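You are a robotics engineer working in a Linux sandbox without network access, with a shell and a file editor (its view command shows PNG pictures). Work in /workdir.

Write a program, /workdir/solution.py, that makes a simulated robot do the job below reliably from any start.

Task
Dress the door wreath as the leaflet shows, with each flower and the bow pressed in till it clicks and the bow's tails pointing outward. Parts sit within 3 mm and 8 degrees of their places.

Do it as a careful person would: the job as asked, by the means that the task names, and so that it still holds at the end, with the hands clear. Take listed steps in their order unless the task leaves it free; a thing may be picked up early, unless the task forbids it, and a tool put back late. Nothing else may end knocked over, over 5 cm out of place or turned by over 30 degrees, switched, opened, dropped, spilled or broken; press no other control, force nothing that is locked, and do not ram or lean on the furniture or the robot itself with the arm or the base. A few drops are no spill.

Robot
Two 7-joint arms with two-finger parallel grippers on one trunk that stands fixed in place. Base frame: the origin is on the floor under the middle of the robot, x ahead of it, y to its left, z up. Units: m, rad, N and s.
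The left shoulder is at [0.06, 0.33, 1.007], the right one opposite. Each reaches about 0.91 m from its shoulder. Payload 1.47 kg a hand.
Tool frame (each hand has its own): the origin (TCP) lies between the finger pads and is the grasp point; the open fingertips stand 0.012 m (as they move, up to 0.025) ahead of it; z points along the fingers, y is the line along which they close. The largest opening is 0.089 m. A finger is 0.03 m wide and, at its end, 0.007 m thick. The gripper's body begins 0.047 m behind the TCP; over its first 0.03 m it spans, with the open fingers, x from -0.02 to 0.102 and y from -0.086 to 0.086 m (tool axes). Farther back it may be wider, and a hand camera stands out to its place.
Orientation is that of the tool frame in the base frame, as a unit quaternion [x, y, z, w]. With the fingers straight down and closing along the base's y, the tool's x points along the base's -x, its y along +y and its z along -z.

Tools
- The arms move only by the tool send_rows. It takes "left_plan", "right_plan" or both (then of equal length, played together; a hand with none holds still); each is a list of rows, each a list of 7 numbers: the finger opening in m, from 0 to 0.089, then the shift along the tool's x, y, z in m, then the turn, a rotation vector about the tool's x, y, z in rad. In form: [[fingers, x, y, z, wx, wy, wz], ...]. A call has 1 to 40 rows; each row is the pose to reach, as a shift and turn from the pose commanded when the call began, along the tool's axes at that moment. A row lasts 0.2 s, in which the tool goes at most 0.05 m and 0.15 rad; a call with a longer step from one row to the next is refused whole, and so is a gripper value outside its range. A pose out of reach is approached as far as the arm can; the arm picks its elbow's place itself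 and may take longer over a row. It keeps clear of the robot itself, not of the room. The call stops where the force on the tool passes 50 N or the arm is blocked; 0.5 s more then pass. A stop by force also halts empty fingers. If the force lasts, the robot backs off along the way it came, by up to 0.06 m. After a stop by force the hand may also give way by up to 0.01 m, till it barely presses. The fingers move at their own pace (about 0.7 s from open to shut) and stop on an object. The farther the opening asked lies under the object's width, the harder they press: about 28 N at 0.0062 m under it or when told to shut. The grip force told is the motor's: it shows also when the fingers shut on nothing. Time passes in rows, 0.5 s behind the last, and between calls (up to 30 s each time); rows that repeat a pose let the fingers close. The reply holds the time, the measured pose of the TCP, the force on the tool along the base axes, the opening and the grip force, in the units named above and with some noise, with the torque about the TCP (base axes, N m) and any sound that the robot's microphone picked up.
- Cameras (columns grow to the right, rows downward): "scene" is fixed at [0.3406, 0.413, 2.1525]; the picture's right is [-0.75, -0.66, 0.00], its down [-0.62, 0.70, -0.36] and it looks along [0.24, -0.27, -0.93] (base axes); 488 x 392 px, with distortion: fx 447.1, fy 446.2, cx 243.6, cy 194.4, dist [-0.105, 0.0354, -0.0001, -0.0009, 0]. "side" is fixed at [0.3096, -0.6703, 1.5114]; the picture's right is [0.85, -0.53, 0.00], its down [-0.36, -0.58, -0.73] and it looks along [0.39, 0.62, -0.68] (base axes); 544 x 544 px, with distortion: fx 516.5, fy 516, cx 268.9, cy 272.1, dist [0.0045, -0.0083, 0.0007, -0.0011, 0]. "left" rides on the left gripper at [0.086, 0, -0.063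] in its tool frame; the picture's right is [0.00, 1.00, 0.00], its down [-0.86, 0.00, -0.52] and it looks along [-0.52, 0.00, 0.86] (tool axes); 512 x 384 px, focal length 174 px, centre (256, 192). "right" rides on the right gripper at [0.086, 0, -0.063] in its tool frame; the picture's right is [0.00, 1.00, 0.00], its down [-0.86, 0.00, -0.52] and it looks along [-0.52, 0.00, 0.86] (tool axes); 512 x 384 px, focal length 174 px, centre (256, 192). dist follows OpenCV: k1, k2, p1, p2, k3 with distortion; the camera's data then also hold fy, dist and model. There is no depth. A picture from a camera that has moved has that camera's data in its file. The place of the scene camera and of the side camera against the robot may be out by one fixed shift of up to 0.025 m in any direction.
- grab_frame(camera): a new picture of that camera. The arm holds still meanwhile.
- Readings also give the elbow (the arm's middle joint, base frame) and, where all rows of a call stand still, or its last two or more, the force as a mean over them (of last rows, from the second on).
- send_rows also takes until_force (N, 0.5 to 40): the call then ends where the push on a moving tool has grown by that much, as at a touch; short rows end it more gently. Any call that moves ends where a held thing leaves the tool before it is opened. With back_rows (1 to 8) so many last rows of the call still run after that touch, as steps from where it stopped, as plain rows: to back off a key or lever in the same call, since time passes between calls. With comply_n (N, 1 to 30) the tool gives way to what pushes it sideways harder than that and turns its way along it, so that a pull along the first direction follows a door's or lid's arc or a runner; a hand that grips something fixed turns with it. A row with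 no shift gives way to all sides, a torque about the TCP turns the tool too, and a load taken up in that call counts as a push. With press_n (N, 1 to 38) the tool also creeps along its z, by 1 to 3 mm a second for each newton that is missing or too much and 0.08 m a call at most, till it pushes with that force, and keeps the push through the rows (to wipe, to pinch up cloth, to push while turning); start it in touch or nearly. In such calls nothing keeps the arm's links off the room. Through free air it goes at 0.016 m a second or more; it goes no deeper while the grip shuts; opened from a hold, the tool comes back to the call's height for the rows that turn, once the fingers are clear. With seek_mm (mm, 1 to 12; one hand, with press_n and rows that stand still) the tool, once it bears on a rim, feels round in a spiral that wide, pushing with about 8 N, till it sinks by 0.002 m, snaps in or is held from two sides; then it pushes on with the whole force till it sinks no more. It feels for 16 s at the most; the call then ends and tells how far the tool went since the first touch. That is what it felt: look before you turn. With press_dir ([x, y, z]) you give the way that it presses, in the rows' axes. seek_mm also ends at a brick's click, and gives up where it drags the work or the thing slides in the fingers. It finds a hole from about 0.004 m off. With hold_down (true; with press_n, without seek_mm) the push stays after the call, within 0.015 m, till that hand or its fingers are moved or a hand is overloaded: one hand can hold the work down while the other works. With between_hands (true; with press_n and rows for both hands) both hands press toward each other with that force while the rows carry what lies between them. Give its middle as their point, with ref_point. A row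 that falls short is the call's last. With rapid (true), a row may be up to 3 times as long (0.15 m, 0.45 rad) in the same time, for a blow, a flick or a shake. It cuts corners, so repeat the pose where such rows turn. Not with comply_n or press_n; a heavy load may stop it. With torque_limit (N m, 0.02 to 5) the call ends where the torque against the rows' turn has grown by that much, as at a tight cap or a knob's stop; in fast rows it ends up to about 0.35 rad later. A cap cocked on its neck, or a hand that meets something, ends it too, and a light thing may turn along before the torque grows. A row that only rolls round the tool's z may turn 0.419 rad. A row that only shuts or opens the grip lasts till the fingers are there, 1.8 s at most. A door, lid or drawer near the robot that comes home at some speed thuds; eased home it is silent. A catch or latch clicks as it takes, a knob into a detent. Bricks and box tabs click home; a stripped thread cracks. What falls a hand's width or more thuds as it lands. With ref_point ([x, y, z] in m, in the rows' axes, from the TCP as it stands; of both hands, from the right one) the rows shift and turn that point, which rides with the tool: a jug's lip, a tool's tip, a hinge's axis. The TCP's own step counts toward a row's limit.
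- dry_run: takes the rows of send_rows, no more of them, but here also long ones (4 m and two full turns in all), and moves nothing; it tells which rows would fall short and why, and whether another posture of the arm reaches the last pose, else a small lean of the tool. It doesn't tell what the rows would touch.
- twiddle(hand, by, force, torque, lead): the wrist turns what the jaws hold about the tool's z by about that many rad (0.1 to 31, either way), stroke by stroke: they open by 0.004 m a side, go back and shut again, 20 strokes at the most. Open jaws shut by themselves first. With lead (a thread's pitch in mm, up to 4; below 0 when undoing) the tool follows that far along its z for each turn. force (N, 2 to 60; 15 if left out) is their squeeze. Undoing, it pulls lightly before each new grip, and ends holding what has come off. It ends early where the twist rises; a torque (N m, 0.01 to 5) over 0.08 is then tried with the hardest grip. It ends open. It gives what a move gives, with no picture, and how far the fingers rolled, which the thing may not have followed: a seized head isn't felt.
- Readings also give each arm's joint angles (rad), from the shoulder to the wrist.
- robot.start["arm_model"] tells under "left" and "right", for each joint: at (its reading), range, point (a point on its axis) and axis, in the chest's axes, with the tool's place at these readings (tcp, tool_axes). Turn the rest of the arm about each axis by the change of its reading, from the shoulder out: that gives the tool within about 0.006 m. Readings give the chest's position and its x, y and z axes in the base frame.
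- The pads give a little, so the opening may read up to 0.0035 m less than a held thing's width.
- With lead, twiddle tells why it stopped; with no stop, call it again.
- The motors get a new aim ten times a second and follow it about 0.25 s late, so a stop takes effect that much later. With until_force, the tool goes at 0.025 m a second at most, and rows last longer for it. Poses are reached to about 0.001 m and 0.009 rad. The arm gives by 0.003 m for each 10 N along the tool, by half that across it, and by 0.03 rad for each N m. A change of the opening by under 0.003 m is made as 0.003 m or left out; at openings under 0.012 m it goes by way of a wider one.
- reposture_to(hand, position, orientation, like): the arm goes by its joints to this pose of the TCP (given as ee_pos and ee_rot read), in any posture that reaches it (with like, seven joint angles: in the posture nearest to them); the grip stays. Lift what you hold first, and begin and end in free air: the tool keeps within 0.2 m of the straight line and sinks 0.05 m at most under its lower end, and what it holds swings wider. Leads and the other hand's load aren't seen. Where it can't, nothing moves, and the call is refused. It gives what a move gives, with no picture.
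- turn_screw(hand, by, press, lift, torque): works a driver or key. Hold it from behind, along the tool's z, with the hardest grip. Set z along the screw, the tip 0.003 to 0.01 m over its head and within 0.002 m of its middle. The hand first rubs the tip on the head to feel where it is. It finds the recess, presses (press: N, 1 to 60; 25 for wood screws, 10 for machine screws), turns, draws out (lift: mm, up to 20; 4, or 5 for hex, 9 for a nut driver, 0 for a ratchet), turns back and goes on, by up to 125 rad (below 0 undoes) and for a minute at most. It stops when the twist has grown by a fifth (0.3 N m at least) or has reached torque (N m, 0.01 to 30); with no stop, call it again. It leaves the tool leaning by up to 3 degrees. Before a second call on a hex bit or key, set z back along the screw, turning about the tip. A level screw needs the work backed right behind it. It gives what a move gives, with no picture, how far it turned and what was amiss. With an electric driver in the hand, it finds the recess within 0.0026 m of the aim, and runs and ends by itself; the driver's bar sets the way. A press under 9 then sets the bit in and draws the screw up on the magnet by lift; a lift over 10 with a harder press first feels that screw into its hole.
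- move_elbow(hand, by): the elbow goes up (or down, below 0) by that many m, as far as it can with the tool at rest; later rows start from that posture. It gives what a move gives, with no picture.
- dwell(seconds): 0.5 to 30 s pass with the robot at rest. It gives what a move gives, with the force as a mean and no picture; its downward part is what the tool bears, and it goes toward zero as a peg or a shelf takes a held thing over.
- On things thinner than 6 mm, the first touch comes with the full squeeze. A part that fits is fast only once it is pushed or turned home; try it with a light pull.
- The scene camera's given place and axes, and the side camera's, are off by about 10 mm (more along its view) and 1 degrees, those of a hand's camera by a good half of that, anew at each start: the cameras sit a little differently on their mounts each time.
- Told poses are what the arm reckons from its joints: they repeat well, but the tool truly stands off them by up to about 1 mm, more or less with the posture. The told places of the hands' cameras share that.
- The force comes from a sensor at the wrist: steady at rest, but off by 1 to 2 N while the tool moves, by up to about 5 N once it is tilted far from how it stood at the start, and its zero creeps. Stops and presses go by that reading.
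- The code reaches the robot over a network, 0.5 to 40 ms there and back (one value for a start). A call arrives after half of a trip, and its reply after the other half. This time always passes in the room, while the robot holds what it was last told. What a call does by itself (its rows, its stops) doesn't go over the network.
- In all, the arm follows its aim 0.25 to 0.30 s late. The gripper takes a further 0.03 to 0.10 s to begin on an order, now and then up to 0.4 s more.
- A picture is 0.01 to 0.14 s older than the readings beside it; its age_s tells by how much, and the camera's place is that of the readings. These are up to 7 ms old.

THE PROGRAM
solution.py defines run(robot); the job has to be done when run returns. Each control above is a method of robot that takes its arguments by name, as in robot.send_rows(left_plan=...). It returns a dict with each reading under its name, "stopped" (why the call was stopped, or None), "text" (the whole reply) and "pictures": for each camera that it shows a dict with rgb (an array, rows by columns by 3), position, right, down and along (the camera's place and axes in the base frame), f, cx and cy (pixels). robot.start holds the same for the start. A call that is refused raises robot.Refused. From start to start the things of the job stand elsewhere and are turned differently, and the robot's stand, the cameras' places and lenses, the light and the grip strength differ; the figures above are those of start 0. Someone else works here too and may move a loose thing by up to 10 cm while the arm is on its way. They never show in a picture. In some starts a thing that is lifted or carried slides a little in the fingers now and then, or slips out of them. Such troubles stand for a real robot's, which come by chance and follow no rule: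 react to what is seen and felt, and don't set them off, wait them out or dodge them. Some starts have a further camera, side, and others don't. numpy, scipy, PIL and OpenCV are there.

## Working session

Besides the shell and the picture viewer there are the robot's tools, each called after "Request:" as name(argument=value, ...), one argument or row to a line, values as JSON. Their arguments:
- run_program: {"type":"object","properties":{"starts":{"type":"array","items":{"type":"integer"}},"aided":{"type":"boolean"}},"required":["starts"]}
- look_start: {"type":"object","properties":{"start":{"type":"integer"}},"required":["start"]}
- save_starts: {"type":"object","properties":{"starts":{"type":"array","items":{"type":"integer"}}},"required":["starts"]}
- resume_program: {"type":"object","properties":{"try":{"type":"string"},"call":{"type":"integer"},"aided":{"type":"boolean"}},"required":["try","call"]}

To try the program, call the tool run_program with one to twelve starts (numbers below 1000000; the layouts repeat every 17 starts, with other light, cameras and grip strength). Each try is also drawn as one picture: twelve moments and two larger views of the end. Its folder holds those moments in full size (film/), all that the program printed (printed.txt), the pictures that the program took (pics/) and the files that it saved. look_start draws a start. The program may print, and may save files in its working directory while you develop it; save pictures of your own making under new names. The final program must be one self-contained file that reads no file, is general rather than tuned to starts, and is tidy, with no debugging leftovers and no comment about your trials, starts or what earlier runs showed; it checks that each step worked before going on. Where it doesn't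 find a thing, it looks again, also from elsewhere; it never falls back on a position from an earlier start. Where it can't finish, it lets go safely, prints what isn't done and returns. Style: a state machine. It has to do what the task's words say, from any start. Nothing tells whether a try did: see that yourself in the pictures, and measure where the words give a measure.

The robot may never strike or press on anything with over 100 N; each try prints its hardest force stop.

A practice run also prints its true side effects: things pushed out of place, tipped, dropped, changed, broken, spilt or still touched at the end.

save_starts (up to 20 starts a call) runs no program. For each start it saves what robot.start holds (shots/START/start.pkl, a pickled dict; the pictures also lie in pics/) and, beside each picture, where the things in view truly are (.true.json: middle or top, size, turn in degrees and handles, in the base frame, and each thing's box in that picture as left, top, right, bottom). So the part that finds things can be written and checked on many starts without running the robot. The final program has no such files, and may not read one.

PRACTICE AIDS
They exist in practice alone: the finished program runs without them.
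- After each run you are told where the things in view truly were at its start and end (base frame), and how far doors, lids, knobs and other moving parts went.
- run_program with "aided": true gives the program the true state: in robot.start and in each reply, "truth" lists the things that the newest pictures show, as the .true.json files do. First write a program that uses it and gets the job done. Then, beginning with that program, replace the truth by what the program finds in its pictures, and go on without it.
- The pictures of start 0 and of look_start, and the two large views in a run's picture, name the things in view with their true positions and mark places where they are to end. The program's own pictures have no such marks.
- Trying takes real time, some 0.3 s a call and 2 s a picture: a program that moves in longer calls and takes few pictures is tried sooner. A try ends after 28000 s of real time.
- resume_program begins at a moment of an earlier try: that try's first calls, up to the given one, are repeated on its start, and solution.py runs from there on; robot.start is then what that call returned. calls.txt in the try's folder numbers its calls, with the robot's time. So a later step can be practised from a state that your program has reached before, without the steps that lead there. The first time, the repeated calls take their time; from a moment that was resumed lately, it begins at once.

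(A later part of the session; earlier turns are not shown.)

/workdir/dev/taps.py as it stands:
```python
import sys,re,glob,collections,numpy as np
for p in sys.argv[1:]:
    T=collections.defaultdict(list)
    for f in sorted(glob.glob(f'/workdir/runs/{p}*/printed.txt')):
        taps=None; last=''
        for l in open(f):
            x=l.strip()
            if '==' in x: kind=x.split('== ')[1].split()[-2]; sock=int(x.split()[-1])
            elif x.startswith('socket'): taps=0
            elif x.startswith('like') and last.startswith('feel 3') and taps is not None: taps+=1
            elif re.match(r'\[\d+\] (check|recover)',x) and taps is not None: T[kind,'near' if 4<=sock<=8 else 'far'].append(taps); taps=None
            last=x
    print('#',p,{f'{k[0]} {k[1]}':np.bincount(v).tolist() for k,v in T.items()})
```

Request:
run_program(
  starts=[59,60,61,62,63,64,65,66,67,68,69,70],
  aided=true,
)

```text
start 59: the program ran to its end; ended at 1521 s after 1138 calls; force stops 0; side effects: none; picture: runs/030_start59/film.png
truly, at the start (base frame, m): leaf collar middle [0.873, 0.304, 0.745], turned 131.0 degrees; leaf collar middle [0.733, 0.185, 0.745], turned -168.0 degrees; leaf collar middle [0.729, -0.289, 0.745], turned -11.0 degrees; leaf collar middle [0.86, -0.461, 0.745], turned 134.0 degrees; blue ribbon bow middle [0.747, -0.548, 0.759], turned 85.0 degrees; purple paper rose middle [0.636, -0.223, 0.752], turned 63.0 degrees; red paper gerbera middle [0.497, 0.319, 0.758], turned 148.0 degrees; white paper daisy middle [0.731, 0.395, 0.758], turned -74.0 degrees; pink paper rose middle [0.847, -0.288, 0.752], turned -163.0 degrees; yellow paper gerbera middle [0.509, -0.44, 0.754], turned 57.0 degrees; white paper daisy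 middle [0.702, 0.297, 0.758], turned 87.0 degrees; white paper daisy middle [0.715, -0.376, 0.758], turned -17.0 degrees; yellow paper gerbera middle [0.601, 0.408, 0.758], turned 79.0 degrees; pink paper rose middle [0.555, 0.23, 0.766], turned -87.0 degrees; white paper daisy middle [0.56, -0.278, 0.762], turned -90.0 degrees; red paper gerbera middle [0.631, -0.527, 0.758], turned -113.0 degrees
truly, at the end (base frame, m): leaf collar middle [0.769, 0.032, 0.766], turned 116.0 degrees; leaf collar middle [0.61, 0.05, 0.766], turned 180.0 degrees; leaf collar middle [0.77, -0.128, 0.766], turned -1.0 degrees; leaf collar middle [0.613, -0.147, 0.766], turned 160.0 degrees; blue ribbon bow middle [0.548, -0.05, 0.767], turned -89.0 degrees; purple paper rose middle [0.574, -0.105, 0.77], turned -14.0 degrees; red paper gerbera middle [0.611, 0.049, 0.77], turned 123.0 degrees; white paper daisy middle [0.665, 0.07, 0.766], turned -96.0 degrees; pink paper rose middle [0.723, -0.161, 0.77], turned -147.0 degrees; yellow paper gerbera middle [0.77, -0.128, 0.77], turned -157.0 degrees; white paper daisy middle [0.796, -0.019, 0.766], turned 41.0 degrees; white paper daisy middle [0.666, -0.168, 0.766], turned -4.0 degrees; yellow paper gerbera middle [0.769, 0.031, 0.77], turned 52.0 degrees; pink paper rose middle [0.722, 0.064, 0.77], turned -95.0 degrees; white paper daisy middle [0.797, -0.077, 0.766], turned -74.0 degrees; red paper gerbera middle [0.612, -0.148, 0.77], turned -78.0 degrees
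96] press r
    [1506] heard: snap
   feel 17 True [0 0 0] left [ 0.8  1.  18.8] dF [-0.1 -0.3  0.1] 
  [1507] check r
   fit #224 q0.90 at [ 0.548 -0.05   0.768] tilt 0 | err [-0.1  0.1  1.2] true tilt 0 yawerr 0.0
  [1513] review r
  [1517] finish r
The wreath is dressed.
.                                                                                                                                                                                                                                                                                                                                                                                                                                                                                                                                                                                                                                                                                                                                                                                                                                                                                                                                                                                                                                                                                                                                                                                                                                                                                                                                                                                                                                                                                                                                                                                                                                                                                                                                                                                                                                                                                                                                                                                                                                                                                                                                                                                                            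                                                                            
real 1591 pictures 227

start 60: the program ran to its end; ended at 1486 s after 1134 calls; force stops 0; side effects: none; picture: runs/030_start60/film.png
truly, at the start (base frame, m): leaf collar middle [0.74, 0.375, 0.745], turned -171.0 degrees; leaf collar middle [0.811, 0.244, 0.745], turned -3.0 degrees; leaf collar middle [0.745, -0.215, 0.745], turned -26.0 degrees; leaf collar middle [0.864, -0.25, 0.745], turned 15.0 degrees; blue ribbon bow middle [0.633, -0.495, 0.759], turned 83.0 degrees; purple paper rose middle [0.542, -0.457, 0.752], turned 160.0 degrees; red paper gerbera middle [0.56, 0.372, 0.762], turned -90.0 degrees; white paper daisy middle [0.849, 0.407, 0.758], turned -70.0 degrees; pink paper rose middle [0.821, -0.525, 0.752], turned -47.0 degrees; yellow paper gerbera middle [0.56, -0.372, 0.762], turned -90.0 degrees; white paper daisy middle [0.567, 0.501, 0.758], turned -45.0 degrees; white paper daisy middle [0.636, -0.228, 0.762], turned -90.0 degrees; yellow paper gerbera middle [0.74, 0.462, 0.758], turned 96.0 degrees; pink paper rose middle [0.508, 0.215, 0.752], turned -93.0 degrees; white paper daisy middle [0.523, -0.201, 0.762], turned -117.0 degrees; red paper gerbera middle [0.636, -0.3, 0.762], turned -90.0 degrees
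truly, at the end (base frame, m): leaf collar middle [0.612, 0.1, 0.766], turned 158.0 degrees; leaf collar middle [0.769, 0.08, 0.766], turned -18.0 degrees; leaf collar middle [0.611, -0.098, 0.766], turned -38.0 degrees; leaf collar middle [0.769, -0.079, 0.766], turned 27.0 degrees; blue ribbon bow middle [0.548, 0.001, 0.767], turned -89.0 degrees; purple paper rose middle [0.573, -0.054, 0.77], turned 179.0 degrees; red paper gerbera middle [0.612, 0.1, 0.77], turned -116.0 degrees; white paper daisy middle [0.666, 0.12, 0.766], turned -74.0 degrees; pink paper rose middle [0.722, -0.111, 0.77], turned -108.0 degrees; yellow paper gerbera middle [0.769, -0.079, 0.77], turned -61.0 degrees; white paper daisy middle [0.796, 0.029, 0.766], turned -111.0 degrees; white paper daisy middle [0.796, -0.028, 0.766], turned -75.0 degrees; yellow paper gerbera middle [0.77, 0.08, 0.77], turned 67.0 degrees; pink paper rose middle [0.723, 0.113, 0.77], turned -170.0 degrees; white paper daisy middle [0.665, -0.118, 0.766], turned -94.0 degrees; red paper gerbera middle [0.611, -0.098, 0.77], turned -79.0 degrees
  [1462] press r
    [1471] heard: snap
   feel 17 True [0 0 0] left [ 0.5 -0.  19.4] dF [0.1 0.1 0.3] 
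  [1472] check r
   fit #223 q0.91 at [0.548 0.001 0.768] tilt 0 | err [-0.2  0.2  1.3] true tilt 0 yawerr -0.4
  [1478] review r
  [1482] finish r
The wreath is dressed.
.                                                                                                                                                                                                                                                                                                                                                                                                                                                                                                                                                                                                                                                                                                                                                                                                                                                                                                                                                                                                                                                                                                                                                                                                                                                                                                                                                                                                                                                                                                                                                                                                                                                                                                                                                                                                                                                                                                                                                                                                                                                                                                                                                                                                                                                                                        
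real 1510 pictures 226

start 61: the program ran to its end; ended at 1624 s after 1212 calls; force stops 0; side effects: none; picture: runs/030_start61/film.png
truly, at the start (base frame, m): leaf collar middle [0.839, 0.379, 0.745], turned -6.0 degrees; leaf collar middle [0.786, 0.266, 0.745], turned -68.0 degrees; leaf collar middle [0.745, -0.165, 0.745], turned -26.0 degrees; leaf collar middle [0.745, -0.265, 0.745], turned 4.0 degrees; blue ribbon bow middle [0.723, -0.355, 0.763], turned -90.0 degrees; purple paper rose middle [0.909, -0.354, 0.752], turned 73.0 degrees; red paper gerbera middle [0.652, 0.531, 0.758], turned -84.0 degrees; white paper daisy middle [0.516, 0.487, 0.758], turned -101.0 degrees; pink paper rose middle [0.598, -0.417, 0.752], turned 175.0 degrees; yellow paper gerbera middle [0.516, -0.268, 0.762], turned -54.0 degrees; white paper daisy middle [0.509, 0.253, 0.758], turned -39.0 degrees; white paper daisy middle [0.725, -0.472, 0.758], turned 15.0 degrees; yellow paper gerbera middle [0.636, 0.422, 0.762], turned -90.0 degrees; pink paper rose middle [0.742, 0.495, 0.752], turned 16.0 degrees; white paper daisy middle [0.549, -0.172, 0.762], turned -88.0 degrees; red paper gerbera middle [0.628, -0.242, 0.762], turned -88.0 degrees
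truly, at the end (base frame, m): leaf collar middle [0.77, 0.13, 0.766], turned -20.0 degrees; leaf collar middle [0.612, 0.15, 0.766], turned -79.0 degrees; leaf collar middle [0.612, -0.048, 0.766], turned -6.0 degrees; leaf collar middle [0.77, -0.028, 0.766], turned 19.0 degrees; blue ribbon bow middle [0.548, 0.051, 0.767], turned -90.0 degrees; purple paper rose middle [0.574, -0.005, 0.77], turned 56.0 degrees; red paper gerbera middle [0.612, 0.15, 0.77], turned -121.0 degrees; white paper daisy middle [0.666, 0.17, 0.766], turned -105.0 degrees; pink paper rose middle [0.723, -0.061, 0.77], turned -159.0 degrees; yellow paper gerbera middle [0.77, -0.029, 0.77], turned -25.0 degrees; white paper daisy middle [0.797, 0.08, 0.766], turned -105.0 degrees; white paper daisy middle [0.666, -0.068, 0.766], turned 38.0 degrees; yellow paper gerbera middle [0.77, 0.131, 0.77], turned -121.0 degrees; pink paper rose middle [0.723, 0.163, 0.77], turned -80.0 degrees; white paper daisy middle [0.797, 0.022, 0.766], turned -103.0 degrees; red paper gerbera middle [0.612, -0.048, 0.77], turned -78.0 degrees
[1599] press r
    [1608] heard: snap
   feel 17 True [0 0 0] left [-0.1  0.1 19.3] dF [-0.4 -0.2  1. ] 
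  [1610] check r
   fit #239 q0.90 at [0.548 0.051 0.768] tilt 0 | err [ 0.2 -0.5  0.6] true tilt 0 yawerr 0.5
  [1616] review r
  [1620] finish r
The wreath is dressed.
.                                                                                                                                                                                                                                                                                                                                                                                                                                                                                                                                                                                                                                                                                                                                                                                                                                                                                                                                                                                                                                                                                                                                                                                                                                                                                                                                                                                                                                                                                                                                                                                                                                                                                                                                                                                                                                                                                                                                                                                                                                                                                                                                                                                                                                                                                        
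real 1650 pictures 242

start 62: the program ran to its end; ended at 1474 s after 1113 calls; force stops 0; side effects: none; picture: runs/030_start62/film.png
truly, at the start (base frame, m): leaf collar middle [0.736, 0.39, 0.745], turned 91.0 degrees; leaf collar middle [0.747, 0.276, 0.745], turned -85.0 degrees; leaf collar middle [0.825, -0.174, 0.745], turned -3.0 degrees; leaf collar middle [0.852, -0.359, 0.745], turned -43.0 degrees; blue ribbon bow middle [0.559, -0.421, 0.759], turned 24.0 degrees; purple paper rose middle [0.564, -0.236, 0.766], turned -87.0 degrees; red paper gerbera middle [0.505, 0.458, 0.758], turned 119.0 degrees; white paper daisy middle [0.636, 0.35, 0.762], turned -90.0 degrees; pink paper rose middle [0.848, -0.267, 0.752], turned 1.0 degrees; yellow paper gerbera middle [0.521, -0.307, 0.758], turned 36.0 degrees; white paper daisy middle [0.485, 0.32, 0.758], turned -31.0 degrees; white paper daisy middle [0.636, -0.16, 0.762], turned -87.0 degrees; yellow paper gerbera middle [0.625, 0.502, 0.758], turned -105.0 degrees; pink paper rose middle [0.759, 0.519, 0.752], turned 75.0 degrees; white paper daisy middle [0.511, -0.177, 0.758], turned 35.0 degrees; red paper gerbera middle [0.651, -0.43, 0.758], turned 72.0 degrees
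truly, at the end (base frame, m): leaf collar middle [0.613, 0.15, 0.766], turned 76.0 degrees; leaf collar middle [0.771, 0.13, 0.766], turned -100.0 degrees; leaf collar middle [0.611, -0.047, 0.766], turned 16.0 degrees; leaf collar middle [0.769, -0.03, 0.766], turned -21.0 degrees; blue ribbon bow middle [0.548, 0.053, 0.767], turned -92.0 degrees; purple paper rose middle [0.573, -0.004, 0.77], turned -119.0 degrees; red paper gerbera middle [0.613, 0.15, 0.77], turned 85.0 degrees; white paper daisy middle [0.667, 0.17, 0.766], turned -103.0 degrees; pink paper rose middle [0.721, -0.062, 0.77], turned -115.0 degrees; yellow paper gerbera middle [0.769, -0.029, 0.77], turned 54.0 degrees; white paper daisy middle [0.797, 0.079, 0.766], turned -74.0 degrees; white paper daisy middle [0.796, 0.021, 0.766], turned -81.0 degrees; yellow paper gerbera middle [0.771, 0.13, 0.77], turned -135.0 degrees; pink paper rose middle [0.724, 0.163, 0.77], turned 165.0 degrees; white paper daisy middle [0.664, -0.068, 0.766], turned 42.0 degrees; red paper gerbera middle [0.611, -0.047, 0.77], turned 105.0 degrees
[1449] press r
    [1459] heard: snap
   feel 17 True [0 0 0] left [ 0.4  1.1 19.2] dF [-0.1  0.1  0.8] 
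  [1460] check r
   fit #221 q0.90 at [0.548 0.053 0.769] tilt 0 | err [-0.1 -0.4  1.5] true tilt 0 yawerr 0.3
  [1466] review r
  [1470] finish r
The wreath is dressed.
.                                                                                                                                                                                                                                                                                                                                                                                                                                                                                                                                                                                                                                                                                                                                                                                                                                                                                                                                                                                                                                                                                                                                                                                                                                                                                                                                                                                                                                                                                                                                                                                                                                                                                                                                                                                                                                                                                                                                                                                                                                                                                                                                                                                                                                                                                        
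real 1489 pictures 224

start 63: the program ran to its end; ended at 1918 s after 1445 calls; force stops 0; side effects: none; picture: runs/030_start63/film.png
truly, at the start (base frame, m): leaf collar middle [0.834, 0.369, 0.745], turned 58.0 degrees; leaf collar middle [0.874, 0.229, 0.745], turned -176.0 degrees; leaf collar middle [0.745, -0.215, 0.745], turned -26.0 degrees; leaf collar middle [0.758, -0.323, 0.745], turned 15.0 degrees; blue ribbon bow middle [0.819, -0.447, 0.759], turned 160.0 degrees; purple paper rose middle [0.635, -0.45, 0.752], turned 160.0 degrees; red paper gerbera middle [0.548, 0.37, 0.762], turned -89.0 degrees; white paper daisy middle [0.794, 0.471, 0.758], turned -150.0 degrees; pink paper rose middle [0.655, -0.538, 0.752], turned -149.0 degrees; yellow paper gerbera middle [0.56, -0.372, 0.762], turned -90.0 degrees; white paper daisy middle [0.505, 0.292, 0.758], turned 84.0 degrees; white paper daisy middle [0.636, -0.228, 0.762], turned -90.0 degrees; yellow paper gerbera middle [0.706, 0.346, 0.758], turned 8.0 degrees; pink paper rose middle [0.607, 0.188, 0.766], turned -106.0 degrees; white paper daisy middle [0.51, -0.235, 0.753], turned 92.0 degrees; red paper gerbera middle [0.567, -0.51, 0.758], turned 14.0 degrees
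truly, at the end (base frame, m): leaf collar middle [0.77, 0.08, 0.766], turned 36.0 degrees; leaf collar middle [0.613, 0.1, 0.766], turned 157.0 degrees; leaf collar middle [0.769, -0.079, 0.766], turned -23.0 degrees; leaf collar middle [0.611, -0.097, 0.766], turned 35.0 degrees; blue ribbon bow middle [0.548, 0.002, 0.767], turned -90.0 degrees; purple paper rose middle [0.573, -0.054, 0.77], turned 164.0 degrees; red paper gerbera middle [0.612, 0.1, 0.77], turned -115.0 degrees; white paper daisy middle [0.666, 0.12, 0.766], turned -156.0 degrees; pink paper rose middle [0.722, -0.111, 0.77], turned -164.0 degrees; yellow paper gerbera middle [0.769, -0.079, 0.77], turned -57.0 degrees; white paper daisy middle [0.797, 0.029, 0.766], turned 31.0 degrees; white paper daisy middle [0.796, -0.028, 0.766], turned -114.0 degrees; yellow paper gerbera middle [0.77, 0.08, 0.77], turned -10.0 degrees; pink paper rose middle [0.723, 0.113, 0.77], turned -30.0 degrees; white paper daisy middle [0.665, -0.118, 0.766], turned 84.0 degrees; red paper gerbera middle [0.611, -0.097, 0.77], turned -9.0 degrees
1893] press r
    [1904] heard: snap
   feel 17 True [0 0 0] left [ 0.7  0.1 19.5] dF [-0.8  0.1  1.2] 
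  [1905] check r
   fit #281 q0.90 at [0.547 0.001 0.768] tilt 0 | err [-0.6 -0.5  1.5] true tilt 0 yawerr -0.2
  [1911] review r
  [1915] finish r
The wreath is dressed.
.                                                                                                                                                                                                                                                                                                                                                                                                                                                                                                                                                                                                                                                                                                                                                                                                                                                                                                                                                                                                                                                                                                                                                                                                                                                                                                                                                                                                                                                                                                                                                                                                                                                                                                                                                                                                                                                                                                                                                                                                                                                                                                                                                                                                                                                                                        
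real 1980 pictures 284

start 64: the program ran to its end; ended at 1535 s after 1145 calls; force stops 0; side effects: none; picture: runs/030_start64/film.png
truly, at the start (base frame, m): leaf collar middle [0.882, 0.251, 0.745], turned 34.0 degrees; leaf collar middle [0.75, 0.163, 0.745], turned -173.0 degrees; leaf collar middle [0.745, -0.265, 0.745], turned -26.0 degrees; leaf collar middle [0.729, -0.373, 0.745], turned 2.0 degrees; blue ribbon bow middle [0.755, -0.555, 0.759], turned -94.0 degrees; purple paper rose middle [0.49, -0.055, 0.752], turned 104.0 degrees; red paper gerbera middle [0.757, 0.434, 0.758], turned 39.0 degrees; white paper daisy middle [0.636, 0.25, 0.762], turned -90.0 degrees; pink paper rose middle [0.639, -0.418, 0.766], turned -87.0 degrees; yellow paper gerbera middle [0.563, -0.422, 0.762], turned -87.0 degrees; white paper daisy middle [0.493, 0.179, 0.758], turned -47.0 degrees; white paper daisy middle [0.523, -0.358, 0.762], turned -7.0 degrees; yellow paper gerbera middle [0.644, 0.426, 0.758], turned 79.0 degrees; pink paper rose middle [0.703, 0.295, 0.752], turned 85.0 degrees; white paper daisy middle [0.643, -0.549, 0.758], turned 69.0 degrees; red paper gerbera middle [0.52, -0.287, 0.762], turned -164.0 degrees
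truly, at the end (base frame, m): leaf collar middle [0.771, 0.03, 0.766], turned 11.0 degrees; leaf collar middle [0.613, 0.051, 0.766], turned 170.0 degrees; leaf collar middle [0.769, -0.13, 0.766], turned -23.0 degrees; leaf collar middle [0.611, -0.147, 0.766], turned 13.0 degrees; blue ribbon bow middle [0.548, -0.048, 0.767], turned -90.0 degrees; purple paper rose middle [0.573, -0.104, 0.77], turned 164.0 degrees; red paper gerbera middle [0.613, 0.051, 0.77], turned 54.0 degrees; white paper daisy middle [0.667, 0.07, 0.766], turned -93.0 degrees; pink paper rose middle [0.722, -0.161, 0.77], turned -64.0 degrees; yellow paper gerbera middle [0.769, -0.129, 0.77], turned -60.0 degrees; white paper daisy middle [0.797, -0.021, 0.766], turned -73.0 degrees; white paper daisy middle [0.665, -0.168, 0.766], turned -6.0 degrees; yellow paper gerbera middle [0.771, 0.03, 0.77], turned 50.0 degrees; pink paper rose middle [0.724, 0.063, 0.77], turned 166.0 degrees; white paper daisy middle [0.796, -0.079, 0.766], turned 133.0 degrees; red paper gerbera middle [0.611, -0.147, 0.77], turned -151.0 degrees
[1511] press r
    [1520] heard: snap
   feel 17 True [0 0 0] left [ 0.1  1.  19. ] dF [ 0.1 -0.4  0.1] 
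  [1522] check r
   fit #224 q0.89 at [ 0.548 -0.048  0.768] tilt 0 | err [0.1 0.2 1.5] true tilt 0 yawerr 0.0
  [1528] review r
  [1532] finish r
The wreath is dressed.
.                                                                                                                                                                                                                                                                                                                                                                                                                                                                                                                                                                                                                                                                                                                                                                                                                                                                                                                                                                                                                                                                                                                                                                                                                                                                                                                                                                                                                                                                                                                                                                                                                                                                                                                                                                                                                                                                                                                                                                                                                                                                                                                                                                                                                                                                                        
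real 1540 pictures 227

start 65: the program ran to its end; ended at 1577 s after 1210 calls; force stops 0; side effects: none; picture: runs/030_start65/film.png
truly, at the start (base frame, m): leaf collar middle [0.744, 0.359, 0.745], turned 25.0 degrees; leaf collar middle [0.745, 0.173, 0.745], turned -176.0 degrees; leaf collar middle [0.776, -0.272, 0.745], turned -27.0 degrees; leaf collar middle [0.914, -0.298, 0.745], turned 45.0 degrees; blue ribbon bow middle [0.682, -0.556, 0.759], turned 11.0 degrees; purple paper rose middle [0.521, -0.517, 0.752], turned 178.0 degrees; red paper gerbera middle [0.513, 0.274, 0.758], turned -13.0 degrees; white paper daisy middle [0.849, 0.241, 0.758], turned -167.0 degrees; pink paper rose middle [0.813, -0.596, 0.752], turned -24.0 degrees; yellow paper gerbera middle [0.54, -0.403, 0.762], turned -97.0 degrees; white paper daisy middle [0.692, 0.25, 0.753], turned -57.0 degrees; white paper daisy middle [0.727, -0.363, 0.758], turned 8.0 degrees; yellow paper gerbera middle [0.55, 0.396, 0.758], turned -75.0 degrees; pink paper rose middle [0.695, 0.467, 0.752], turned -105.0 degrees; white paper daisy middle [0.556, -0.26, 0.762], turned -97.0 degrees; red paper gerbera middle [0.623, -0.341, 0.762], turned -97.0 degrees
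truly, at the end (base frame, m): leaf collar middle [0.769, 0.031, 0.766], turned 3.0 degrees; leaf collar middle [0.611, 0.049, 0.766], turned 170.0 degrees; leaf collar middle [0.612, -0.148, 0.766], turned -17.0 degrees; leaf collar middle [0.77, -0.128, 0.766], turned 58.0 degrees; blue ribbon bow middle [0.548, -0.05, 0.767], turned -90.0 degrees; purple paper rose middle [0.574, -0.106, 0.77], turned 178.0 degrees; red paper gerbera middle [0.611, 0.049, 0.77], turned -23.0 degrees; white paper daisy middle [0.796, -0.02, 0.766], turned -59.0 degrees; pink paper rose middle [0.723, -0.161, 0.77], turned -115.0 degrees; yellow paper gerbera middle [0.77, -0.128, 0.77], turned -68.0 degrees; white paper daisy middle [0.664, 0.07, 0.766], turned -34.0 degrees; white paper daisy middle [0.666, -0.168, 0.766], turned 23.0 degrees; yellow paper gerbera middle [0.769, 0.031, 0.77], turned -143.0 degrees; pink paper rose middle [0.721, 0.063, 0.77], turned 151.0 degrees; white paper daisy middle [0.796, -0.077, 0.766], turned -79.0 degrees; red paper gerbera middle [0.612, -0.148, 0.77], turned -81.0 degrees
2] press r
    [1562] heard: snap
   feel 17 True [1 0 0] left [ 0.4  0.5 19.3] dF [ 0.  -0.1  0.1] 
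  [1563] check r
   fit #242 q0.89 at [ 0.547 -0.05   0.768] tilt 0 | err [-1.2 -0.2  1.5] true tilt 0 yawerr -0.0
  [1570] review r
  [1573] finish r
The wreath is dressed.
.                                                                                                                                                                                                                                                                                                                                                                                                                                                                                                                                                                                                                                                                                                                                                                                                                                                                                                                                                                                                                                                                                                                                                                                                                                                                                                                                                                                                                                                                                                                                                                                                                                                                                                                                                                                                                                                                                                                                                                                                                                                                                                                                                                                                                                                                                        
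real 1593 pictures 245

start 66: the program ran to its end; ended at 1628 s after 1186 calls; force stops 0; side effects: none; picture: runs/030_start66/film.png
truly, at the start (base frame, m): leaf collar middle [0.865, 0.27, 0.745], turned -37.0 degrees; leaf collar middle [0.741, 0.259, 0.745], turned -86.0 degrees; leaf collar middle [0.745, -0.215, 0.745], turned -26.0 degrees; leaf collar middle [0.739, -0.318, 0.745], turned 4.0 degrees; blue ribbon bow middle [0.737, -0.517, 0.759], turned -169.0 degrees; purple paper rose middle [0.507, -0.274, 0.752], turned 73.0 degrees; red paper gerbera middle [0.646, 0.454, 0.758], turned 105.0 degrees; white paper daisy middle [0.748, 0.419, 0.758], turned -47.0 degrees; pink paper rose middle [0.836, -0.417, 0.752], turned -172.0 degrees; yellow paper gerbera middle [0.56, -0.372, 0.762], turned -90.0 degrees; white paper daisy middle [0.507, 0.192, 0.753], turned -78.0 degrees; white paper daisy middle [0.577, -0.489, 0.758], turned 131.0 degrees; yellow paper gerbera middle [0.636, 0.372, 0.762], turned -90.0 degrees; pink paper rose middle [0.49, 0.266, 0.752], turned -160.0 degrees; white paper daisy middle [0.56, -0.228, 0.762], turned -90.0 degrees; red paper gerbera middle [0.636, -0.3, 0.762], turned -90.0 degrees
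truly, at the end (base frame, m): leaf collar middle [0.769, 0.082, 0.766], turned -50.0 degrees; leaf collar middle [0.611, 0.099, 0.766], turned -96.0 degrees; leaf collar middle [0.771, -0.077, 0.766], turned -21.0 degrees; leaf collar middle [0.612, -0.098, 0.766], turned 25.0 degrees; blue ribbon bow middle [0.548, -0.001, 0.767], turned -87.0 degrees; purple paper rose middle [0.574, -0.056, 0.77], turned -176.0 degrees; red paper gerbera middle [0.61, 0.099, 0.77], turned 71.0 degrees; white paper daisy middle [0.796, 0.031, 0.766], turned -102.0 degrees; pink paper rose middle [0.724, -0.11, 0.77], turned -150.0 degrees; yellow paper gerbera middle [0.771, -0.077, 0.77], turned -59.0 degrees; white paper daisy middle [0.664, 0.12, 0.766], turned -101.0 degrees; white paper daisy middle [0.667, -0.118, 0.766], turned 166.0 degrees; yellow paper gerbera middle [0.769, 0.082, 0.77], turned -117.0 degrees; pink paper rose middle [0.721, 0.114, 0.77], turned 91.0 degrees; white paper daisy middle [0.797, -0.026, 0.766], turned -97.0 degrees; red paper gerbera middle [0.613, -0.098, 0.77], turned -75.0 degrees
03] press r
    [1613] heard: snap
   feel 17 True [1 0 0] left [ 0.8  0.3 19. ] dF [-0.2 -1.1  1.2] 
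  [1614] check r
   fit #231 q0.89 at [ 0.548 -0.001  0.768] tilt 0 | err [-0.3 -0.1  1.2] true tilt 0 yawerr 0.4
  [1621] review r
  [1624] finish r
The wreath is dressed.
.                                                                                                                                                                                                                                                                                                                                                                                                                                                                                                                                                                                                                                                                                                                                                                                                                                                                                                                                                                                                                                                                                                                                                                                                                                                                                                                                                                                                                                                                                                                                                                                                                                                                                                                                                                                                                                                                                                                                                                                                                                                                                                                                                                                                                                                                                        
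real 1628 pictures 234

start 67: the program ran to its end; ended at 1544 s after 1164 calls; force stops 0; side effects: none; picture: runs/030_start67/film.png
truly, at the start (base frame, m): leaf collar middle [0.891, 0.399, 0.745], turned -107.0 degrees; leaf collar middle [0.818, 0.284, 0.745], turned 103.0 degrees; leaf collar middle [0.745, -0.165, 0.745], turned -26.0 degrees; leaf collar middle [0.741, -0.272, 0.745], turned 9.0 degrees; blue ribbon bow middle [0.609, -0.436, 0.759], turned -152.0 degrees; purple paper rose middle [0.529, -0.426, 0.752], turned -104.0 degrees; red paper gerbera middle [0.533, 0.371, 0.758], turned -61.0 degrees; white paper daisy middle [0.627, 0.513, 0.758], turned 85.0 degrees; pink paper rose middle [0.848, -0.212, 0.752], turned -92.0 degrees; yellow paper gerbera middle [0.564, -0.309, 0.762], turned -89.0 degrees; white paper daisy middle [0.58, 0.273, 0.762], turned -88.0 degrees; white paper daisy middle [0.761, -0.474, 0.758], turned 47.0 degrees; yellow paper gerbera middle [0.652, 0.419, 0.762], turned -88.0 degrees; pink paper rose middle [0.529, 0.501, 0.752], turned -171.0 degrees; white paper daisy middle [0.509, -0.215, 0.758], turned 74.0 degrees; red paper gerbera middle [0.643, -0.355, 0.758], turned 127.0 degrees
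truly, at the end (base frame, m): leaf collar middle [0.611, 0.149, 0.766], turned -127.0 degrees; leaf collar middle [0.769, 0.132, 0.766], turned 97.0 degrees; leaf collar middle [0.613, -0.048, 0.766], turned -14.0 degrees; leaf collar middle [0.771, -0.027, 0.766], turned 29.0 degrees; blue ribbon bow middle [0.548, 0.049, 0.767], turned -89.0 degrees; purple paper rose middle [0.574, -0.006, 0.77], turned 174.0 degrees; red paper gerbera middle [0.61, 0.149, 0.77], turned -86.0 degrees; white paper daisy middle [0.664, 0.17, 0.766], turned 53.0 degrees; pink paper rose middle [0.724, -0.06, 0.77], turned -145.0 degrees; yellow paper gerbera middle [0.771, -0.027, 0.77], turned -70.0 degrees; white paper daisy middle [0.796, 0.081, 0.766], turned -121.0 degrees; white paper daisy middle [0.667, -0.068, 0.766], turned 69.0 degrees; yellow paper gerbera middle [0.769, 0.132, 0.77], turned -117.0 degrees; pink paper rose middle [0.721, 0.164, 0.77], turned 164.0 degrees; white paper daisy middle [0.797, 0.024, 0.766], turned 101.0 degrees; red paper gerbera middle [0.613, -0.048, 0.77], turned 63.0 degrees
[1518] press r
    [1528] heard: snap
   feel 17 True [0 0 0] left [-0.1  0.3 19.3] dF [-0.2 -0.1  0.7] 
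  [1529] check r
   fit #228 q0.91 at [0.548 0.049 0.768] tilt 0 | err [-0.1  0.4  1.3] true tilt 0 yawerr 0.6
  [1536] review r
  [1540] finish r
The wreath is dressed.
.                                                                                                                                                                                                                                                                                                                                                                                                                                                                                                                                                                                                                                                                                                                                                                                                                                                                                                                                                                                                                                                                                                                                                                                                                                                                                                                                                                                                                                                                                                                                                                                                                                                                                                                                                                                                                                                                                                                                                                                                                                                                                                                                                                                                                                                                                        
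real 1562 pictures 231

start 68: the program ran to its end; ended at 1742 s after 1304 calls; force stops 0; side effects: none; picture: runs/030_start68/film.png
truly, at the start (base frame, m): leaf collar middle [0.744, 0.395, 0.745], turned -174.0 degrees; leaf collar middle [0.805, 0.279, 0.745], turned 67.0 degrees; leaf collar middle [0.745, -0.165, 0.745], turned -26.0 degrees; leaf collar middle [0.745, -0.265, 0.745], turned 4.0 degrees; blue ribbon bow middle [0.857, -0.39, 0.759], turned -55.0 degrees; purple paper rose middle [0.495, -0.254, 0.752], turned -128.0 degrees; red paper gerbera middle [0.653, 0.537, 0.758], turned 166.0 degrees; white paper daisy middle [0.636, 0.35, 0.762], turned -90.0 degrees; pink paper rose middle [0.636, -0.322, 0.766], turned -90.0 degrees; yellow paper gerbera middle [0.688, -0.474, 0.758], turned -115.0 degrees; white paper daisy middle [0.512, 0.248, 0.758], turned 43.0 degrees; white paper daisy middle [0.636, -0.178, 0.762], turned -90.0 degrees; yellow paper gerbera middle [0.86, 0.48, 0.758], turned 69.0 degrees; pink paper rose middle [0.591, 0.24, 0.766], turned 72.0 degrees; white paper daisy middle [0.517, -0.145, 0.758], turned 72.0 degrees; red paper gerbera middle [0.556, -0.376, 0.758], turned -77.0 degrees
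truly, at the end (base frame, m): leaf collar middle [0.613, 0.15, 0.766], turned 159.0 degrees; leaf collar middle [0.771, 0.13, 0.766], turned 53.0 degrees; leaf collar middle [0.611, -0.047, 0.766], turned -15.0 degrees; leaf collar middle [0.769, -0.03, 0.766], turned 18.0 degrees; blue ribbon bow middle [0.548, 0.052, 0.767], turned -90.0 degrees; purple paper rose middle [0.574, -0.004, 0.77], turned -168.0 degrees; red paper gerbera middle [0.613, 0.15, 0.77], turned 131.0 degrees; white paper daisy middle [0.667, 0.17, 0.766], turned -104.0 degrees; pink paper rose middle [0.722, -0.062, 0.77], turned -54.0 degrees; yellow paper gerbera middle [0.769, -0.029, 0.77], turned -78.0 degrees; white paper daisy middle [0.797, 0.079, 0.766], turned 5.0 degrees; white paper daisy middle [0.665, -0.068, 0.766], turned -97.0 degrees; yellow paper gerbera middle [0.771, 0.13, 0.77], turned 33.0 degrees; pink paper rose middle [0.724, 0.163, 0.77], turned 68.0 degrees; white paper daisy middle [0.797, 0.021, 0.766], turned 119.0 degrees; red paper gerbera middle [0.611, -0.047, 0.77], turned 104.0 degrees

  [1717] press r
    [1726] heard: snap
   feel 17 True [0 0 0] left [ 1.1  0.6 18.9] dF [0.3 0.  0. ] 
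  [1728] check r
   fit #257 q0.91 at [0.548 0.052 0.768] tilt 0 | err [ 0.1 -0.2  1.5] true tilt 0 yawerr 0.0
  [1734] review r
  [1738] finish r
The wreath is dressed.
.                                                                                                                                                                                                                                                                                                                                                                                                                                                                                                                                                                                                                                                                                                                                                                                                                                                                                                                                                                                                                                                                                                                                                                                                                                                                                                                                                                                                                                                                                                                                                                                                                                                                                                                                                                                                                                                                                                                                                                                                                                                                                                                                                                                                                                                                                        
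real 1762 pictures 260

start 69: the program ran to its end; ended at 1588 s after 1187 calls; force stops 0; side effects: none; picture: runs/030_start69/film.png
truly, at the start (base frame, m): leaf collar middle [0.745, 0.468, 0.745], turned -179.0 degrees; leaf collar middle [0.778, 0.373, 0.745], turned -3.0 degrees; leaf collar middle [0.745, -0.065, 0.745], turned -26.0 degrees; leaf collar middle [0.729, -0.169, 0.745], turned -3.0 degrees; blue ribbon bow middle [0.62, -0.383, 0.759], turned 25.0 degrees; purple paper rose middle [0.54, -0.341, 0.752], turned 38.0 degrees; red paper gerbera middle [0.669, 0.639, 0.758], turned 76.0 degrees; white paper daisy middle [0.835, 0.474, 0.758], turned -58.0 degrees; pink paper rose middle [0.857, -0.099, 0.752], turned -63.0 degrees; yellow paper gerbera middle [0.544, -0.211, 0.762], turned -91.0 degrees; white paper daisy middle [0.631, 0.326, 0.753], turned 104.0 degrees; white paper daisy middle [0.621, -0.068, 0.762], turned -91.0 degrees; yellow paper gerbera middle [0.636, 0.522, 0.762], turned -90.0 degrees; pink paper rose middle [0.576, 0.326, 0.752], turned 5.0 degrees; white paper daisy middle [0.545, -0.067, 0.762], turned -91.0 degrees; red paper gerbera middle [0.621, -0.14, 0.762], turned -91.0 degrees
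truly, at the end (base frame, m): leaf collar middle [0.613, 0.251, 0.766], turned 159.0 degrees; leaf collar middle [0.771, 0.23, 0.766], turned -18.0 degrees; leaf collar middle [0.769, 0.071, 0.766], turned -12.0 degrees; leaf collar middle [0.611, 0.053, 0.766], turned 16.0 degrees; blue ribbon bow middle [0.548, 0.153, 0.767], turned -91.0 degrees; purple paper rose middle [0.573, 0.097, 0.77], turned 85.0 degrees; red paper gerbera middle [0.613, 0.251, 0.77], turned 40.0 degrees; white paper daisy middle [0.667, 0.27, 0.766], turned -63.0 degrees; pink paper rose middle [0.721, 0.038, 0.77], turned -123.0 degrees; yellow paper gerbera middle [0.769, 0.071, 0.77], turned -73.0 degrees; white paper daisy middle [0.797, 0.179, 0.766], turned 137.0 degrees; white paper daisy middle [0.664, 0.032, 0.766], turned -98.0 degrees; yellow paper gerbera middle [0.771, 0.23, 0.77], turned -117.0 degrees; pink paper rose middle [0.724, 0.263, 0.77], turned 95.0 degrees; white paper daisy middle [0.796, 0.121, 0.766], turned -95.0 degrees; red paper gerbera middle [0.611, 0.053, 0.77], turned -74.0 degrees
1562] press r
    [1572] heard: snap
   feel 17 True [-1  0  0] left [ 0.2  0.2 19. ] dF [0.2 0.2 0.3] 
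  [1573] check r
   fit #231 q0.90 at [0.548 0.152 0.769] tilt 0 | err [ 0.4 -0.7  1.6] true tilt 0 yawerr -0.0
  [1580] review r
  [1584] finish r
The wreath is dressed.
.                                                                                                                                                                                                                                                                                                                                                                                                                                                                                                                                                                                                                                                                                                                                                                                                                                                                                                                                                                                                                                                                                                                                                                                                                                                                                                                                                                                                                                                                                                                                                                                                                                                                                                                                                                                                                                                                                                                                                                                                                                                                                                                                                                                                                                                                                        
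real 1559 pictures 234

start 70: the program ran to its end; ended at 1551 s after 1158 calls; force stops 0; side effects: none; picture: runs/030_start70/film.png
truly, at the start (base frame, m): leaf collar middle [0.784, 0.291, 0.745], turned -16.0 degrees; leaf collar middle [0.829, 0.166, 0.745], turned -166.0 degrees; leaf collar middle [0.738, -0.265, 0.745], turned -21.0 degrees; leaf collar middle [0.736, -0.373, 0.745], turned 7.0 degrees; blue ribbon bow middle [0.82, -0.552, 0.759], turned 68.0 degrees; purple paper rose middle [0.616, -0.563, 0.752], turned 143.0 degrees; red paper gerbera middle [0.507, 0.286, 0.758], turned -104.0 degrees; white paper daisy middle [0.636, 0.25, 0.762], turned -90.0 degrees; pink paper rose middle [0.864, -0.267, 0.752], turned 20.0 degrees; yellow paper gerbera middle [0.56, -0.422, 0.762], turned -90.0 degrees; white paper daisy middle [0.658, 0.14, 0.762], turned -31.0 degrees; white paper daisy middle [0.518, -0.234, 0.758], turned 94.0 degrees; yellow paper gerbera middle [0.661, 0.367, 0.758], turned 14.0 degrees; pink paper rose middle [0.641, 0.435, 0.752], turned -5.0 degrees; white paper daisy middle [0.548, -0.53, 0.758], turned -26.0 degrees; red paper gerbera middle [0.636, -0.35, 0.762], turned -90.0 degrees
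truly, at the end (base frame, m): leaf collar middle [0.769, 0.031, 0.766], turned -39.0 degrees; leaf collar middle [0.611, 0.049, 0.766], turned -180.0 degrees; leaf collar middle [0.77, -0.129, 0.766], turned -13.0 degrees; leaf collar middle [0.612, -0.148, 0.766], turned 25.0 degrees; blue ribbon bow middle [0.548, -0.05, 0.767], turned -90.0 degrees; purple paper rose middle [0.573, -0.106, 0.77], turned -173.0 degrees; red paper gerbera middle [0.611, 0.049, 0.77], turned -131.0 degrees; white paper daisy middle [0.665, 0.07, 0.766], turned -91.0 degrees; pink paper rose middle [0.722, -0.162, 0.77], turned 80.0 degrees; yellow paper gerbera middle [0.77, -0.129, 0.77], turned -60.0 degrees; white paper daisy middle [0.796, -0.02, 0.766], turned 16.0 degrees; white paper daisy middle [0.796, -0.078, 0.766], turned 138.0 degrees; yellow paper gerbera middle [0.769, 0.03, 0.77], turned -53.0 degrees; pink paper rose middle [0.722, 0.063, 0.77], turned 104.0 degrees; white paper daisy middle [0.665, -0.169, 0.766], turned 9.0 degrees; red paper gerbera middle [0.612, -0.148, 0.77], turned -64.0 degrees
27] press r
    [1536] heard: snap
   feel 17 True [0 0 0] left [ 0.4  0.3 19.3] dF [-0.2 -0.4  0.5] 
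  [1537] check r
   fit #230 q0.89 at [ 0.548 -0.05   0.768] tilt 0 | err [-0.2  0.4  0.7] true tilt 0 yawerr 0.3
  [1544] review r
  [1548] finish r
The wreath is dressed.
.                                                                                                                                                                                                                                                                                                                                                                                                                                                                                                                                                                                                                                                                                                                                                                                                                                                                                                                                                                                                                                                                                                                                                                                                                                                                                                                                                                                                                                                                                                                                                                                                                                                                                                                                                                                                                                                                                                                                                                                                                                                                                                                                                                                                                                                                                        
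real 1532 pictures 233
```

```bash
cd /workdir; python dev/taps.py 030; for d in runs/030_*; do echo "# $d snaps $(grep -c 'heard: snap' $d/printed.txt) other: $(grep 'heard' $d/printed.txt | grep -v snap | tr -s ' ' | tr '\n' ';')"; grep -v '^ \|^\[\|^\.\|^real\|^$\|^The wreath is' $d/printed.txt | cut -c1-90; done; python dev/brief.py 030_start63 030_start68 | grep '{\|STAGE' | cut -c1-520
```

```text
# 030 {'collar far': [24, 0, 0, 0, 0, 0, 0, 1], 'collar near': [20, 3, 0, 0, 0, 1, 0, 2], 'gerbera far': [21, 2, 0, 1], 'gerbera near': [23, 1, 0, 1], 'rose far': [22, 2], 'rose near': [23, 1, 0, 0, 0, 0, 1], 'daisy far': [44, 5], 'bow near': [15]}
# runs/030_start59 snaps 13 other: 
# runs/030_start60 snaps 13 other: 
collar, measure: stopped in row 5 (right hand): the held thing left the tool; the commande
# runs/030_start61 snaps 13 other: 
red gerbera, insert: it has slid in the fingers on the way
purple rose, pick: the fingers met something on the way down
daisy, pick: the fingers met something on the way down
bow, insert: it has slid in the fingers on the way
# runs/030_start62 snaps 13 other: 
collar, pick: it is no longer where it was seen
# runs/030_start63 snaps 13 other: 
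collar, insert: it did not go into its socket
collar, insert: it did not go into its socket
collar, measure: stopped in row 15 (left hand): the held thing left the tool; the commande
red gerbera, measure: stopped in row 10 (right hand): the held thing left the tool; the co
bow, pick: the fingers did not get hold of it
bow, insert: it has slid in the fingers on the way
# runs/030_start64 snaps 13 other:  [673] heard: thud;
red gerbera, measure: stopped in row 6 (left hand): the held thing left the tool; the comm
# runs/030_start65 snaps 13 other: 
# runs/030_start66 snaps 13 other: 
# runs/030_start67 snaps 13 other: 
red gerbera, pick: the fingers did not get hold of it
bow, insert: it has slid in the fingers on the way
# runs/030_start68 snaps 13 other: 
collar, insert: it did not go into its socket
red gerbera, pick: the fingers did not get hold of it
red gerbera, measure: it is not clear how it sits in the fingers
red gerbera, measure: it is not clear how it sits in the fingers
yellow gerbera, measure: stopped in row 5 (left hand): the held thing left the tool; the c
purple rose, insert: it has slid in the fingers on the way
# runs/030_start69 snaps 13 other: 
daisy, pick: the fingers met something on the way down
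daisy, pick: it is no longer where it was seen
# runs/030_start70 snaps 13 other: 
purple rose, pick: the left arm fell short
daisy, insert: the right arm fell short
[220] collar 4: f.86 g17 h.57 R L.53 xL.92 xL.91 xL.87 xL.86 xL.86 xL.90 xL.86 {insert: it did not go into its socket} h.50 L.53 xL.91 xL.86 xL.90 xL.87 xL.88 xL.88 xL.86 {insert: it did not go into its socket} <[412] stopped in row 15 (left hand): the held thing lef> {measure: stopped in row 15 (left hand): the held} f.77t21 g18 h.66 R L.48 xL.95 xL.95 xL.92 xL.91 xL.91 --f.79 
[734] red gerbera 8: f.94 g7 <[762] stopped in row 10 (right hand): the held thing le> {measure: stopped in row 10 (right hand): the hel} f.86t45 g7 h.84 L.71 --f.94 snap p8 
[1321] daisy 12: f.90t8 g10 h.85 STAGE R T f.78t53 g8 h.88 L.60 -x-f.87 snap p8 
[1696] bow 6: f.88 y1.1 g6 {pick: the fingers did not get hold of it} f.88t33 y6.1 R g6 STAGE T f.86t32 y5.5 g10 h.86 L.19 {insert: it has slid in the fingers on the way} h.85 L.29 xx-x-f.90 y0.2 ALIGN g7 f.89 y0.3 snap p17 f.90 y-0.2 REVIEW {The wreath is dressed.} {.} {real 1980 pictures 284} 
[287] collar 11: f.85 g18 h.81 L.53 xL.85 xL.91 xL.90 xL.88 xL.81 xL.80 xL.86 {insert: it did not go into its socket} h.79 L.54 --f.78 
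[573] red gerbera 8: f.95 g0 {pick: the fingers did not get hold of it} f.82t80 g8 h.42 {measure: it is not clear how it sits in the fing} h.37 {measure: it is not clear how it sits in the fing} h.40 L.79 --f.95 snap p8 
[725] yellow gerbera 1: f.93 g8 <[754] stopped in row 5 (left hand): the held thing left> {measure: stopped in row 5 (left hand): the held } f.93 g6 h.87 L.74 --f.89 snap p8 
[982] purple rose 5: f.87t60 g6 h.81 L.35 {insert: it has slid in the fingers on the way} h.81 L.61 --f.88 snap p8 
[1616] bow 6: f.93 y0.1 g8 h.55 L.45 --f.91 y0.4 ALIGN g6 f.91 y0.1 snap p17 f.91 y0.0 REVIEW {The wreath is dressed.} {.} {real 1762 pictures 260} 
```

```bash
cd /workdir && sed -n '/== collar 4/,/== collar 11/p' runs/030_start63/printed.txt | grep -v '^   like\|repost' | cut -c1-150; sed -n '/== collar 11/,/== collar 8/p' runs/030_start68/printed.txt | grep -v '^   like\|repost' | cut -c1-150
```

```text
[220] == collar 4
  [220] inspect l
   fit #41 q0.86 at [0.875 0.228 0.745] tilt 0 | err [ 1.  -1.  -0.1] true tilt 0
  [228] pick l
   feel 2.0 False [-7 30  0] left [-0.3 -0.6  0.2] dF [0.1 0.1 0.3] 
   grip True w0.0215 asked 0.0179 gap 0.0209 f 16.9
  [242] measure l
   held #45 q[0.8, 0.57, 0.77] foot moved [-0.1  1.7 -1. ] turned [ 0. -1.  0.] at [0.563 0.088 0.89 ] tilt 11 | err [ 0.9 -0.  -0. ] true tilt 10
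  [261] insert l
   socket [0.612  0.0985 0.7712] moved [0.3 0.4 0. ] [ 0.6802 -0.0004  0.7672] -0.001
   feel 3.0 True [-22  31  -1] left [ 0.  -0.5  4.1] dF [-0.7 -0.3  0.3] 
   feel 3.0 True [-22  31  -1] left [ 0.2 -0.1  4.1] dF [ 0.7 -0.8  0.9] 
   feel 3.0 True [-22  31  -1] left [-0.6 -0.3  4.1] dF [ 0.  -0.3  1.1] 
   feel 3.0 True [-22  31  -1] left [ 0.5 -0.1  4.5] dF [0.4 0.1 0.6] 
   feel 3.0 True [-22  31  -1] left [-0.7 -0.3  4.3] dF [-0.2 -0.3  0.9] 
   feel 3.0 True [-22  31  -1] left [-0.9 -0.6  4. ] dF [ 0.  -0.7  0.7] 
   feel 3.0 True [-22  31  -1] left [-0.4  0.4  3.7] dF [-0.3  0.   0.2] 
collar, insert: it did not go into its socket
  [322] recover l
  [324] measure l
   held #57 q[0.8, 0.5, 0.72] foot moved [-0.2 -0.  -0.1] turned [-0. -0. -0.] at [0.561 0.09  0.887] tilt 11 | err [ 1.3 -0.6  0.1] true tilt 10
  [343] insert l
   socket [0.6124 0.0999 0.7712] moved [0.4 1.3 0. ] [0.6797 0.0003 0.7672] -0.01
   feel 3.0 True [-22  31   0] left [-0.1  0.6  5.1] dF [0.2 0.1 0.6] 
   feel 3.0 True [-22  31   0] left [ 0.4 -0.1  4.8] dF [ 0.1 -0.2  1.4] 
   feel 3.0 True [-22  31   0] left [0.1 0.5 4.9] dF [ 0.2 -0.1  1.3] 
   feel 3.0 True [-22  31   0] left [ 0.1 -0.3  4.9] dF [0.5 0.2 0.9] 
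   feel 3.0 True [-22  31   0] left [-0.4 -0.   5.1] dF [-0.6 -0.2  1.3] 
   feel 3.0 True [-22  31   0] left [-0.2 -0.   4.7] dF [0.  0.3 1.5] 
   feel 3.0 True [-22  31   0] left [ 0.8 -0.5  4.2] dF [0.9 0.1 1.1] 
collar, insert: it did not go into its socket
  [399] recover l
  [401] measure l
   STOP [412] stopped in row 15 (left hand): the held thing left the tool; the commanded pose is now the measured one
collar, measure: stopped in row 15 (left hand): the held thing left the tool; the commanded pose is now the measured one
  [412] recover l
  [417] inspect l
   fit #71 q0.77 at [0.547 0.096 0.757] tilt 21 | err [ 0.6 -0.5  0.5] true tilt 21
  [425] pick l
   feel 2.0 False [-32  20  -5] left [ 0.3 -0.6  0. ] dF [0.4 0.2 0.3] 
   grip True w0.0215 asked 0.0179 gap 0.0199 f 18.0
  [440] measure l
   held #75 q[0.83, 0.66, 0.75] foot moved [-1.   0.7 -0.3] turned [-1. -2. -0.] at [0.56  0.089 0.888] tilt 2 | err [0.3 0.1 0.3] true tilt 1
  [459] insert l
   socket [0.6127 0.0999 0.7712] moved [0.2 0.1 0. ] [0.6797 0.0003 0.7672] -0.012
   feel 3.0 True [-21   0   0] left [-0.4  0.5  4.5] dF [ 0.1 -0.1  0.3] 
   feel 3.0 True [-21   0   0] left [0.4 0.3 4.2] dF [0.  0.  0.6] 
   feel 3.0 True [-21   0   0] left [ 0.1 -0.3  5.1] dF [0.  0.1 0.5] 
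   feel 3.0 True [-21   0   0] left [-0.2 -0.1  4.8] dF [ 0.6 -0.2  0.7] 
   feel 3.0 True [-21   0   0] left [-0.4  0.4  4.7] dF [-0.2  0.3  1. ] 
   feel 3.0 False [-21   0   0] left [ 0.4 -0.2 -0.8] dF [ 0.6 -0.3  0.7] 
   feel 3.0 False [-21   0   0] left [-0.2 -0.5  1.3] dF [ 1.1 -0.7  0.2] 
  [511] check l
   fit #85 q0.79 at [0.612 0.099 0.768] tilt 0 | err [ 0.2 -0.9  1.8] true tilt 0
[517] == collar 11
[287] == collar 11
  [287] inspect l
   fit #52 q0.85 at [ 0.745 -0.265  0.745] tilt 0 | err [-0.2 -0.3 -0.1] true tilt 0
  [300] pick r
   feel 2.0 False [ 5 20  0] left [ 0.6  0.2 -0.2] dF [ 0.2 -0.1  0.3] 
   grip True w0.0215 asked 0.0179 gap 0.0199 f 17.8
  [314] measure r
   held #56 q[0.81, 0.81, 0.83] foot moved [-2.4  0.2  1.5] turned [-1. -0. -0.] at [ 0.56  -0.088  0.885] tilt 1 | err [-0.2  0.8  0.1] true tilt 0
  [332] insert r
   socket [ 0.7697 -0.0297  0.771 ] moved [0.3 0.7 0. ] [0.6796 0.0496 0.767 ] 0.003
   feel 3.0 True [19 20  1] left [ 0.4 -0.6  3.7] dF [0.  0.2 0.5] 
   feel 3.0 True [19 20  1] left [ 0.5 -0.3  4.4] dF [ 0.9 -0.4  0.8] 
   feel 3.0 True [19 20  1] left [ 0.1 -0.8  3.8] dF [ 0.3 -0.4  0.5] 
   feel 3.0 True [19 20  1] left [ 0.1 -0.5  3.6] dF [0.2 0.2 0.2] 
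   feel 3.0 True [19 20  1] left [-0.5  0.1  5. ] dF [-0.1  0.2  1.1] 
   feel 3.0 True [19 20  1] left [-0.2  0.1  5.1] dF [-0.2  0.4  0.8] 
   feel 3.0 True [19 20  1] left [-0.6 -0.1  4.1] dF [-0.3 -0.4  0.9] 
collar, insert: it did not go into its socket
  [391] recover r
  [392] measure r
   held #68 q[0.82, 0.79, 0.84] foot moved [-0.3 -0.1 -0.2] turned [-0. -1. -0.] at [ 0.56  -0.089  0.889] tilt 2 | err [0.3 0.  0.8] true tilt 1
  [411] insert r
   socket [ 0.7693 -0.0306  0.771 ] moved [-0.4 -1.   0. ] [0.6798 0.0494 0.767 ] -0.005
   feel 3.0 False [19 22  1] left [ 0.5  0.1 -1.1] dF [ 0.2 -0.1  0. ] 
   feel 3.0 False [19 22  1] left [ 0.4 -0.2  0.6] dF [-0.5  0.   0.1] 
  [429] check r
   fit #73 q0.78 at [ 0.769 -0.031  0.767] tilt 0 | err [-0.9  0.1  1.5] true tilt 0
[435] == collar 8
```

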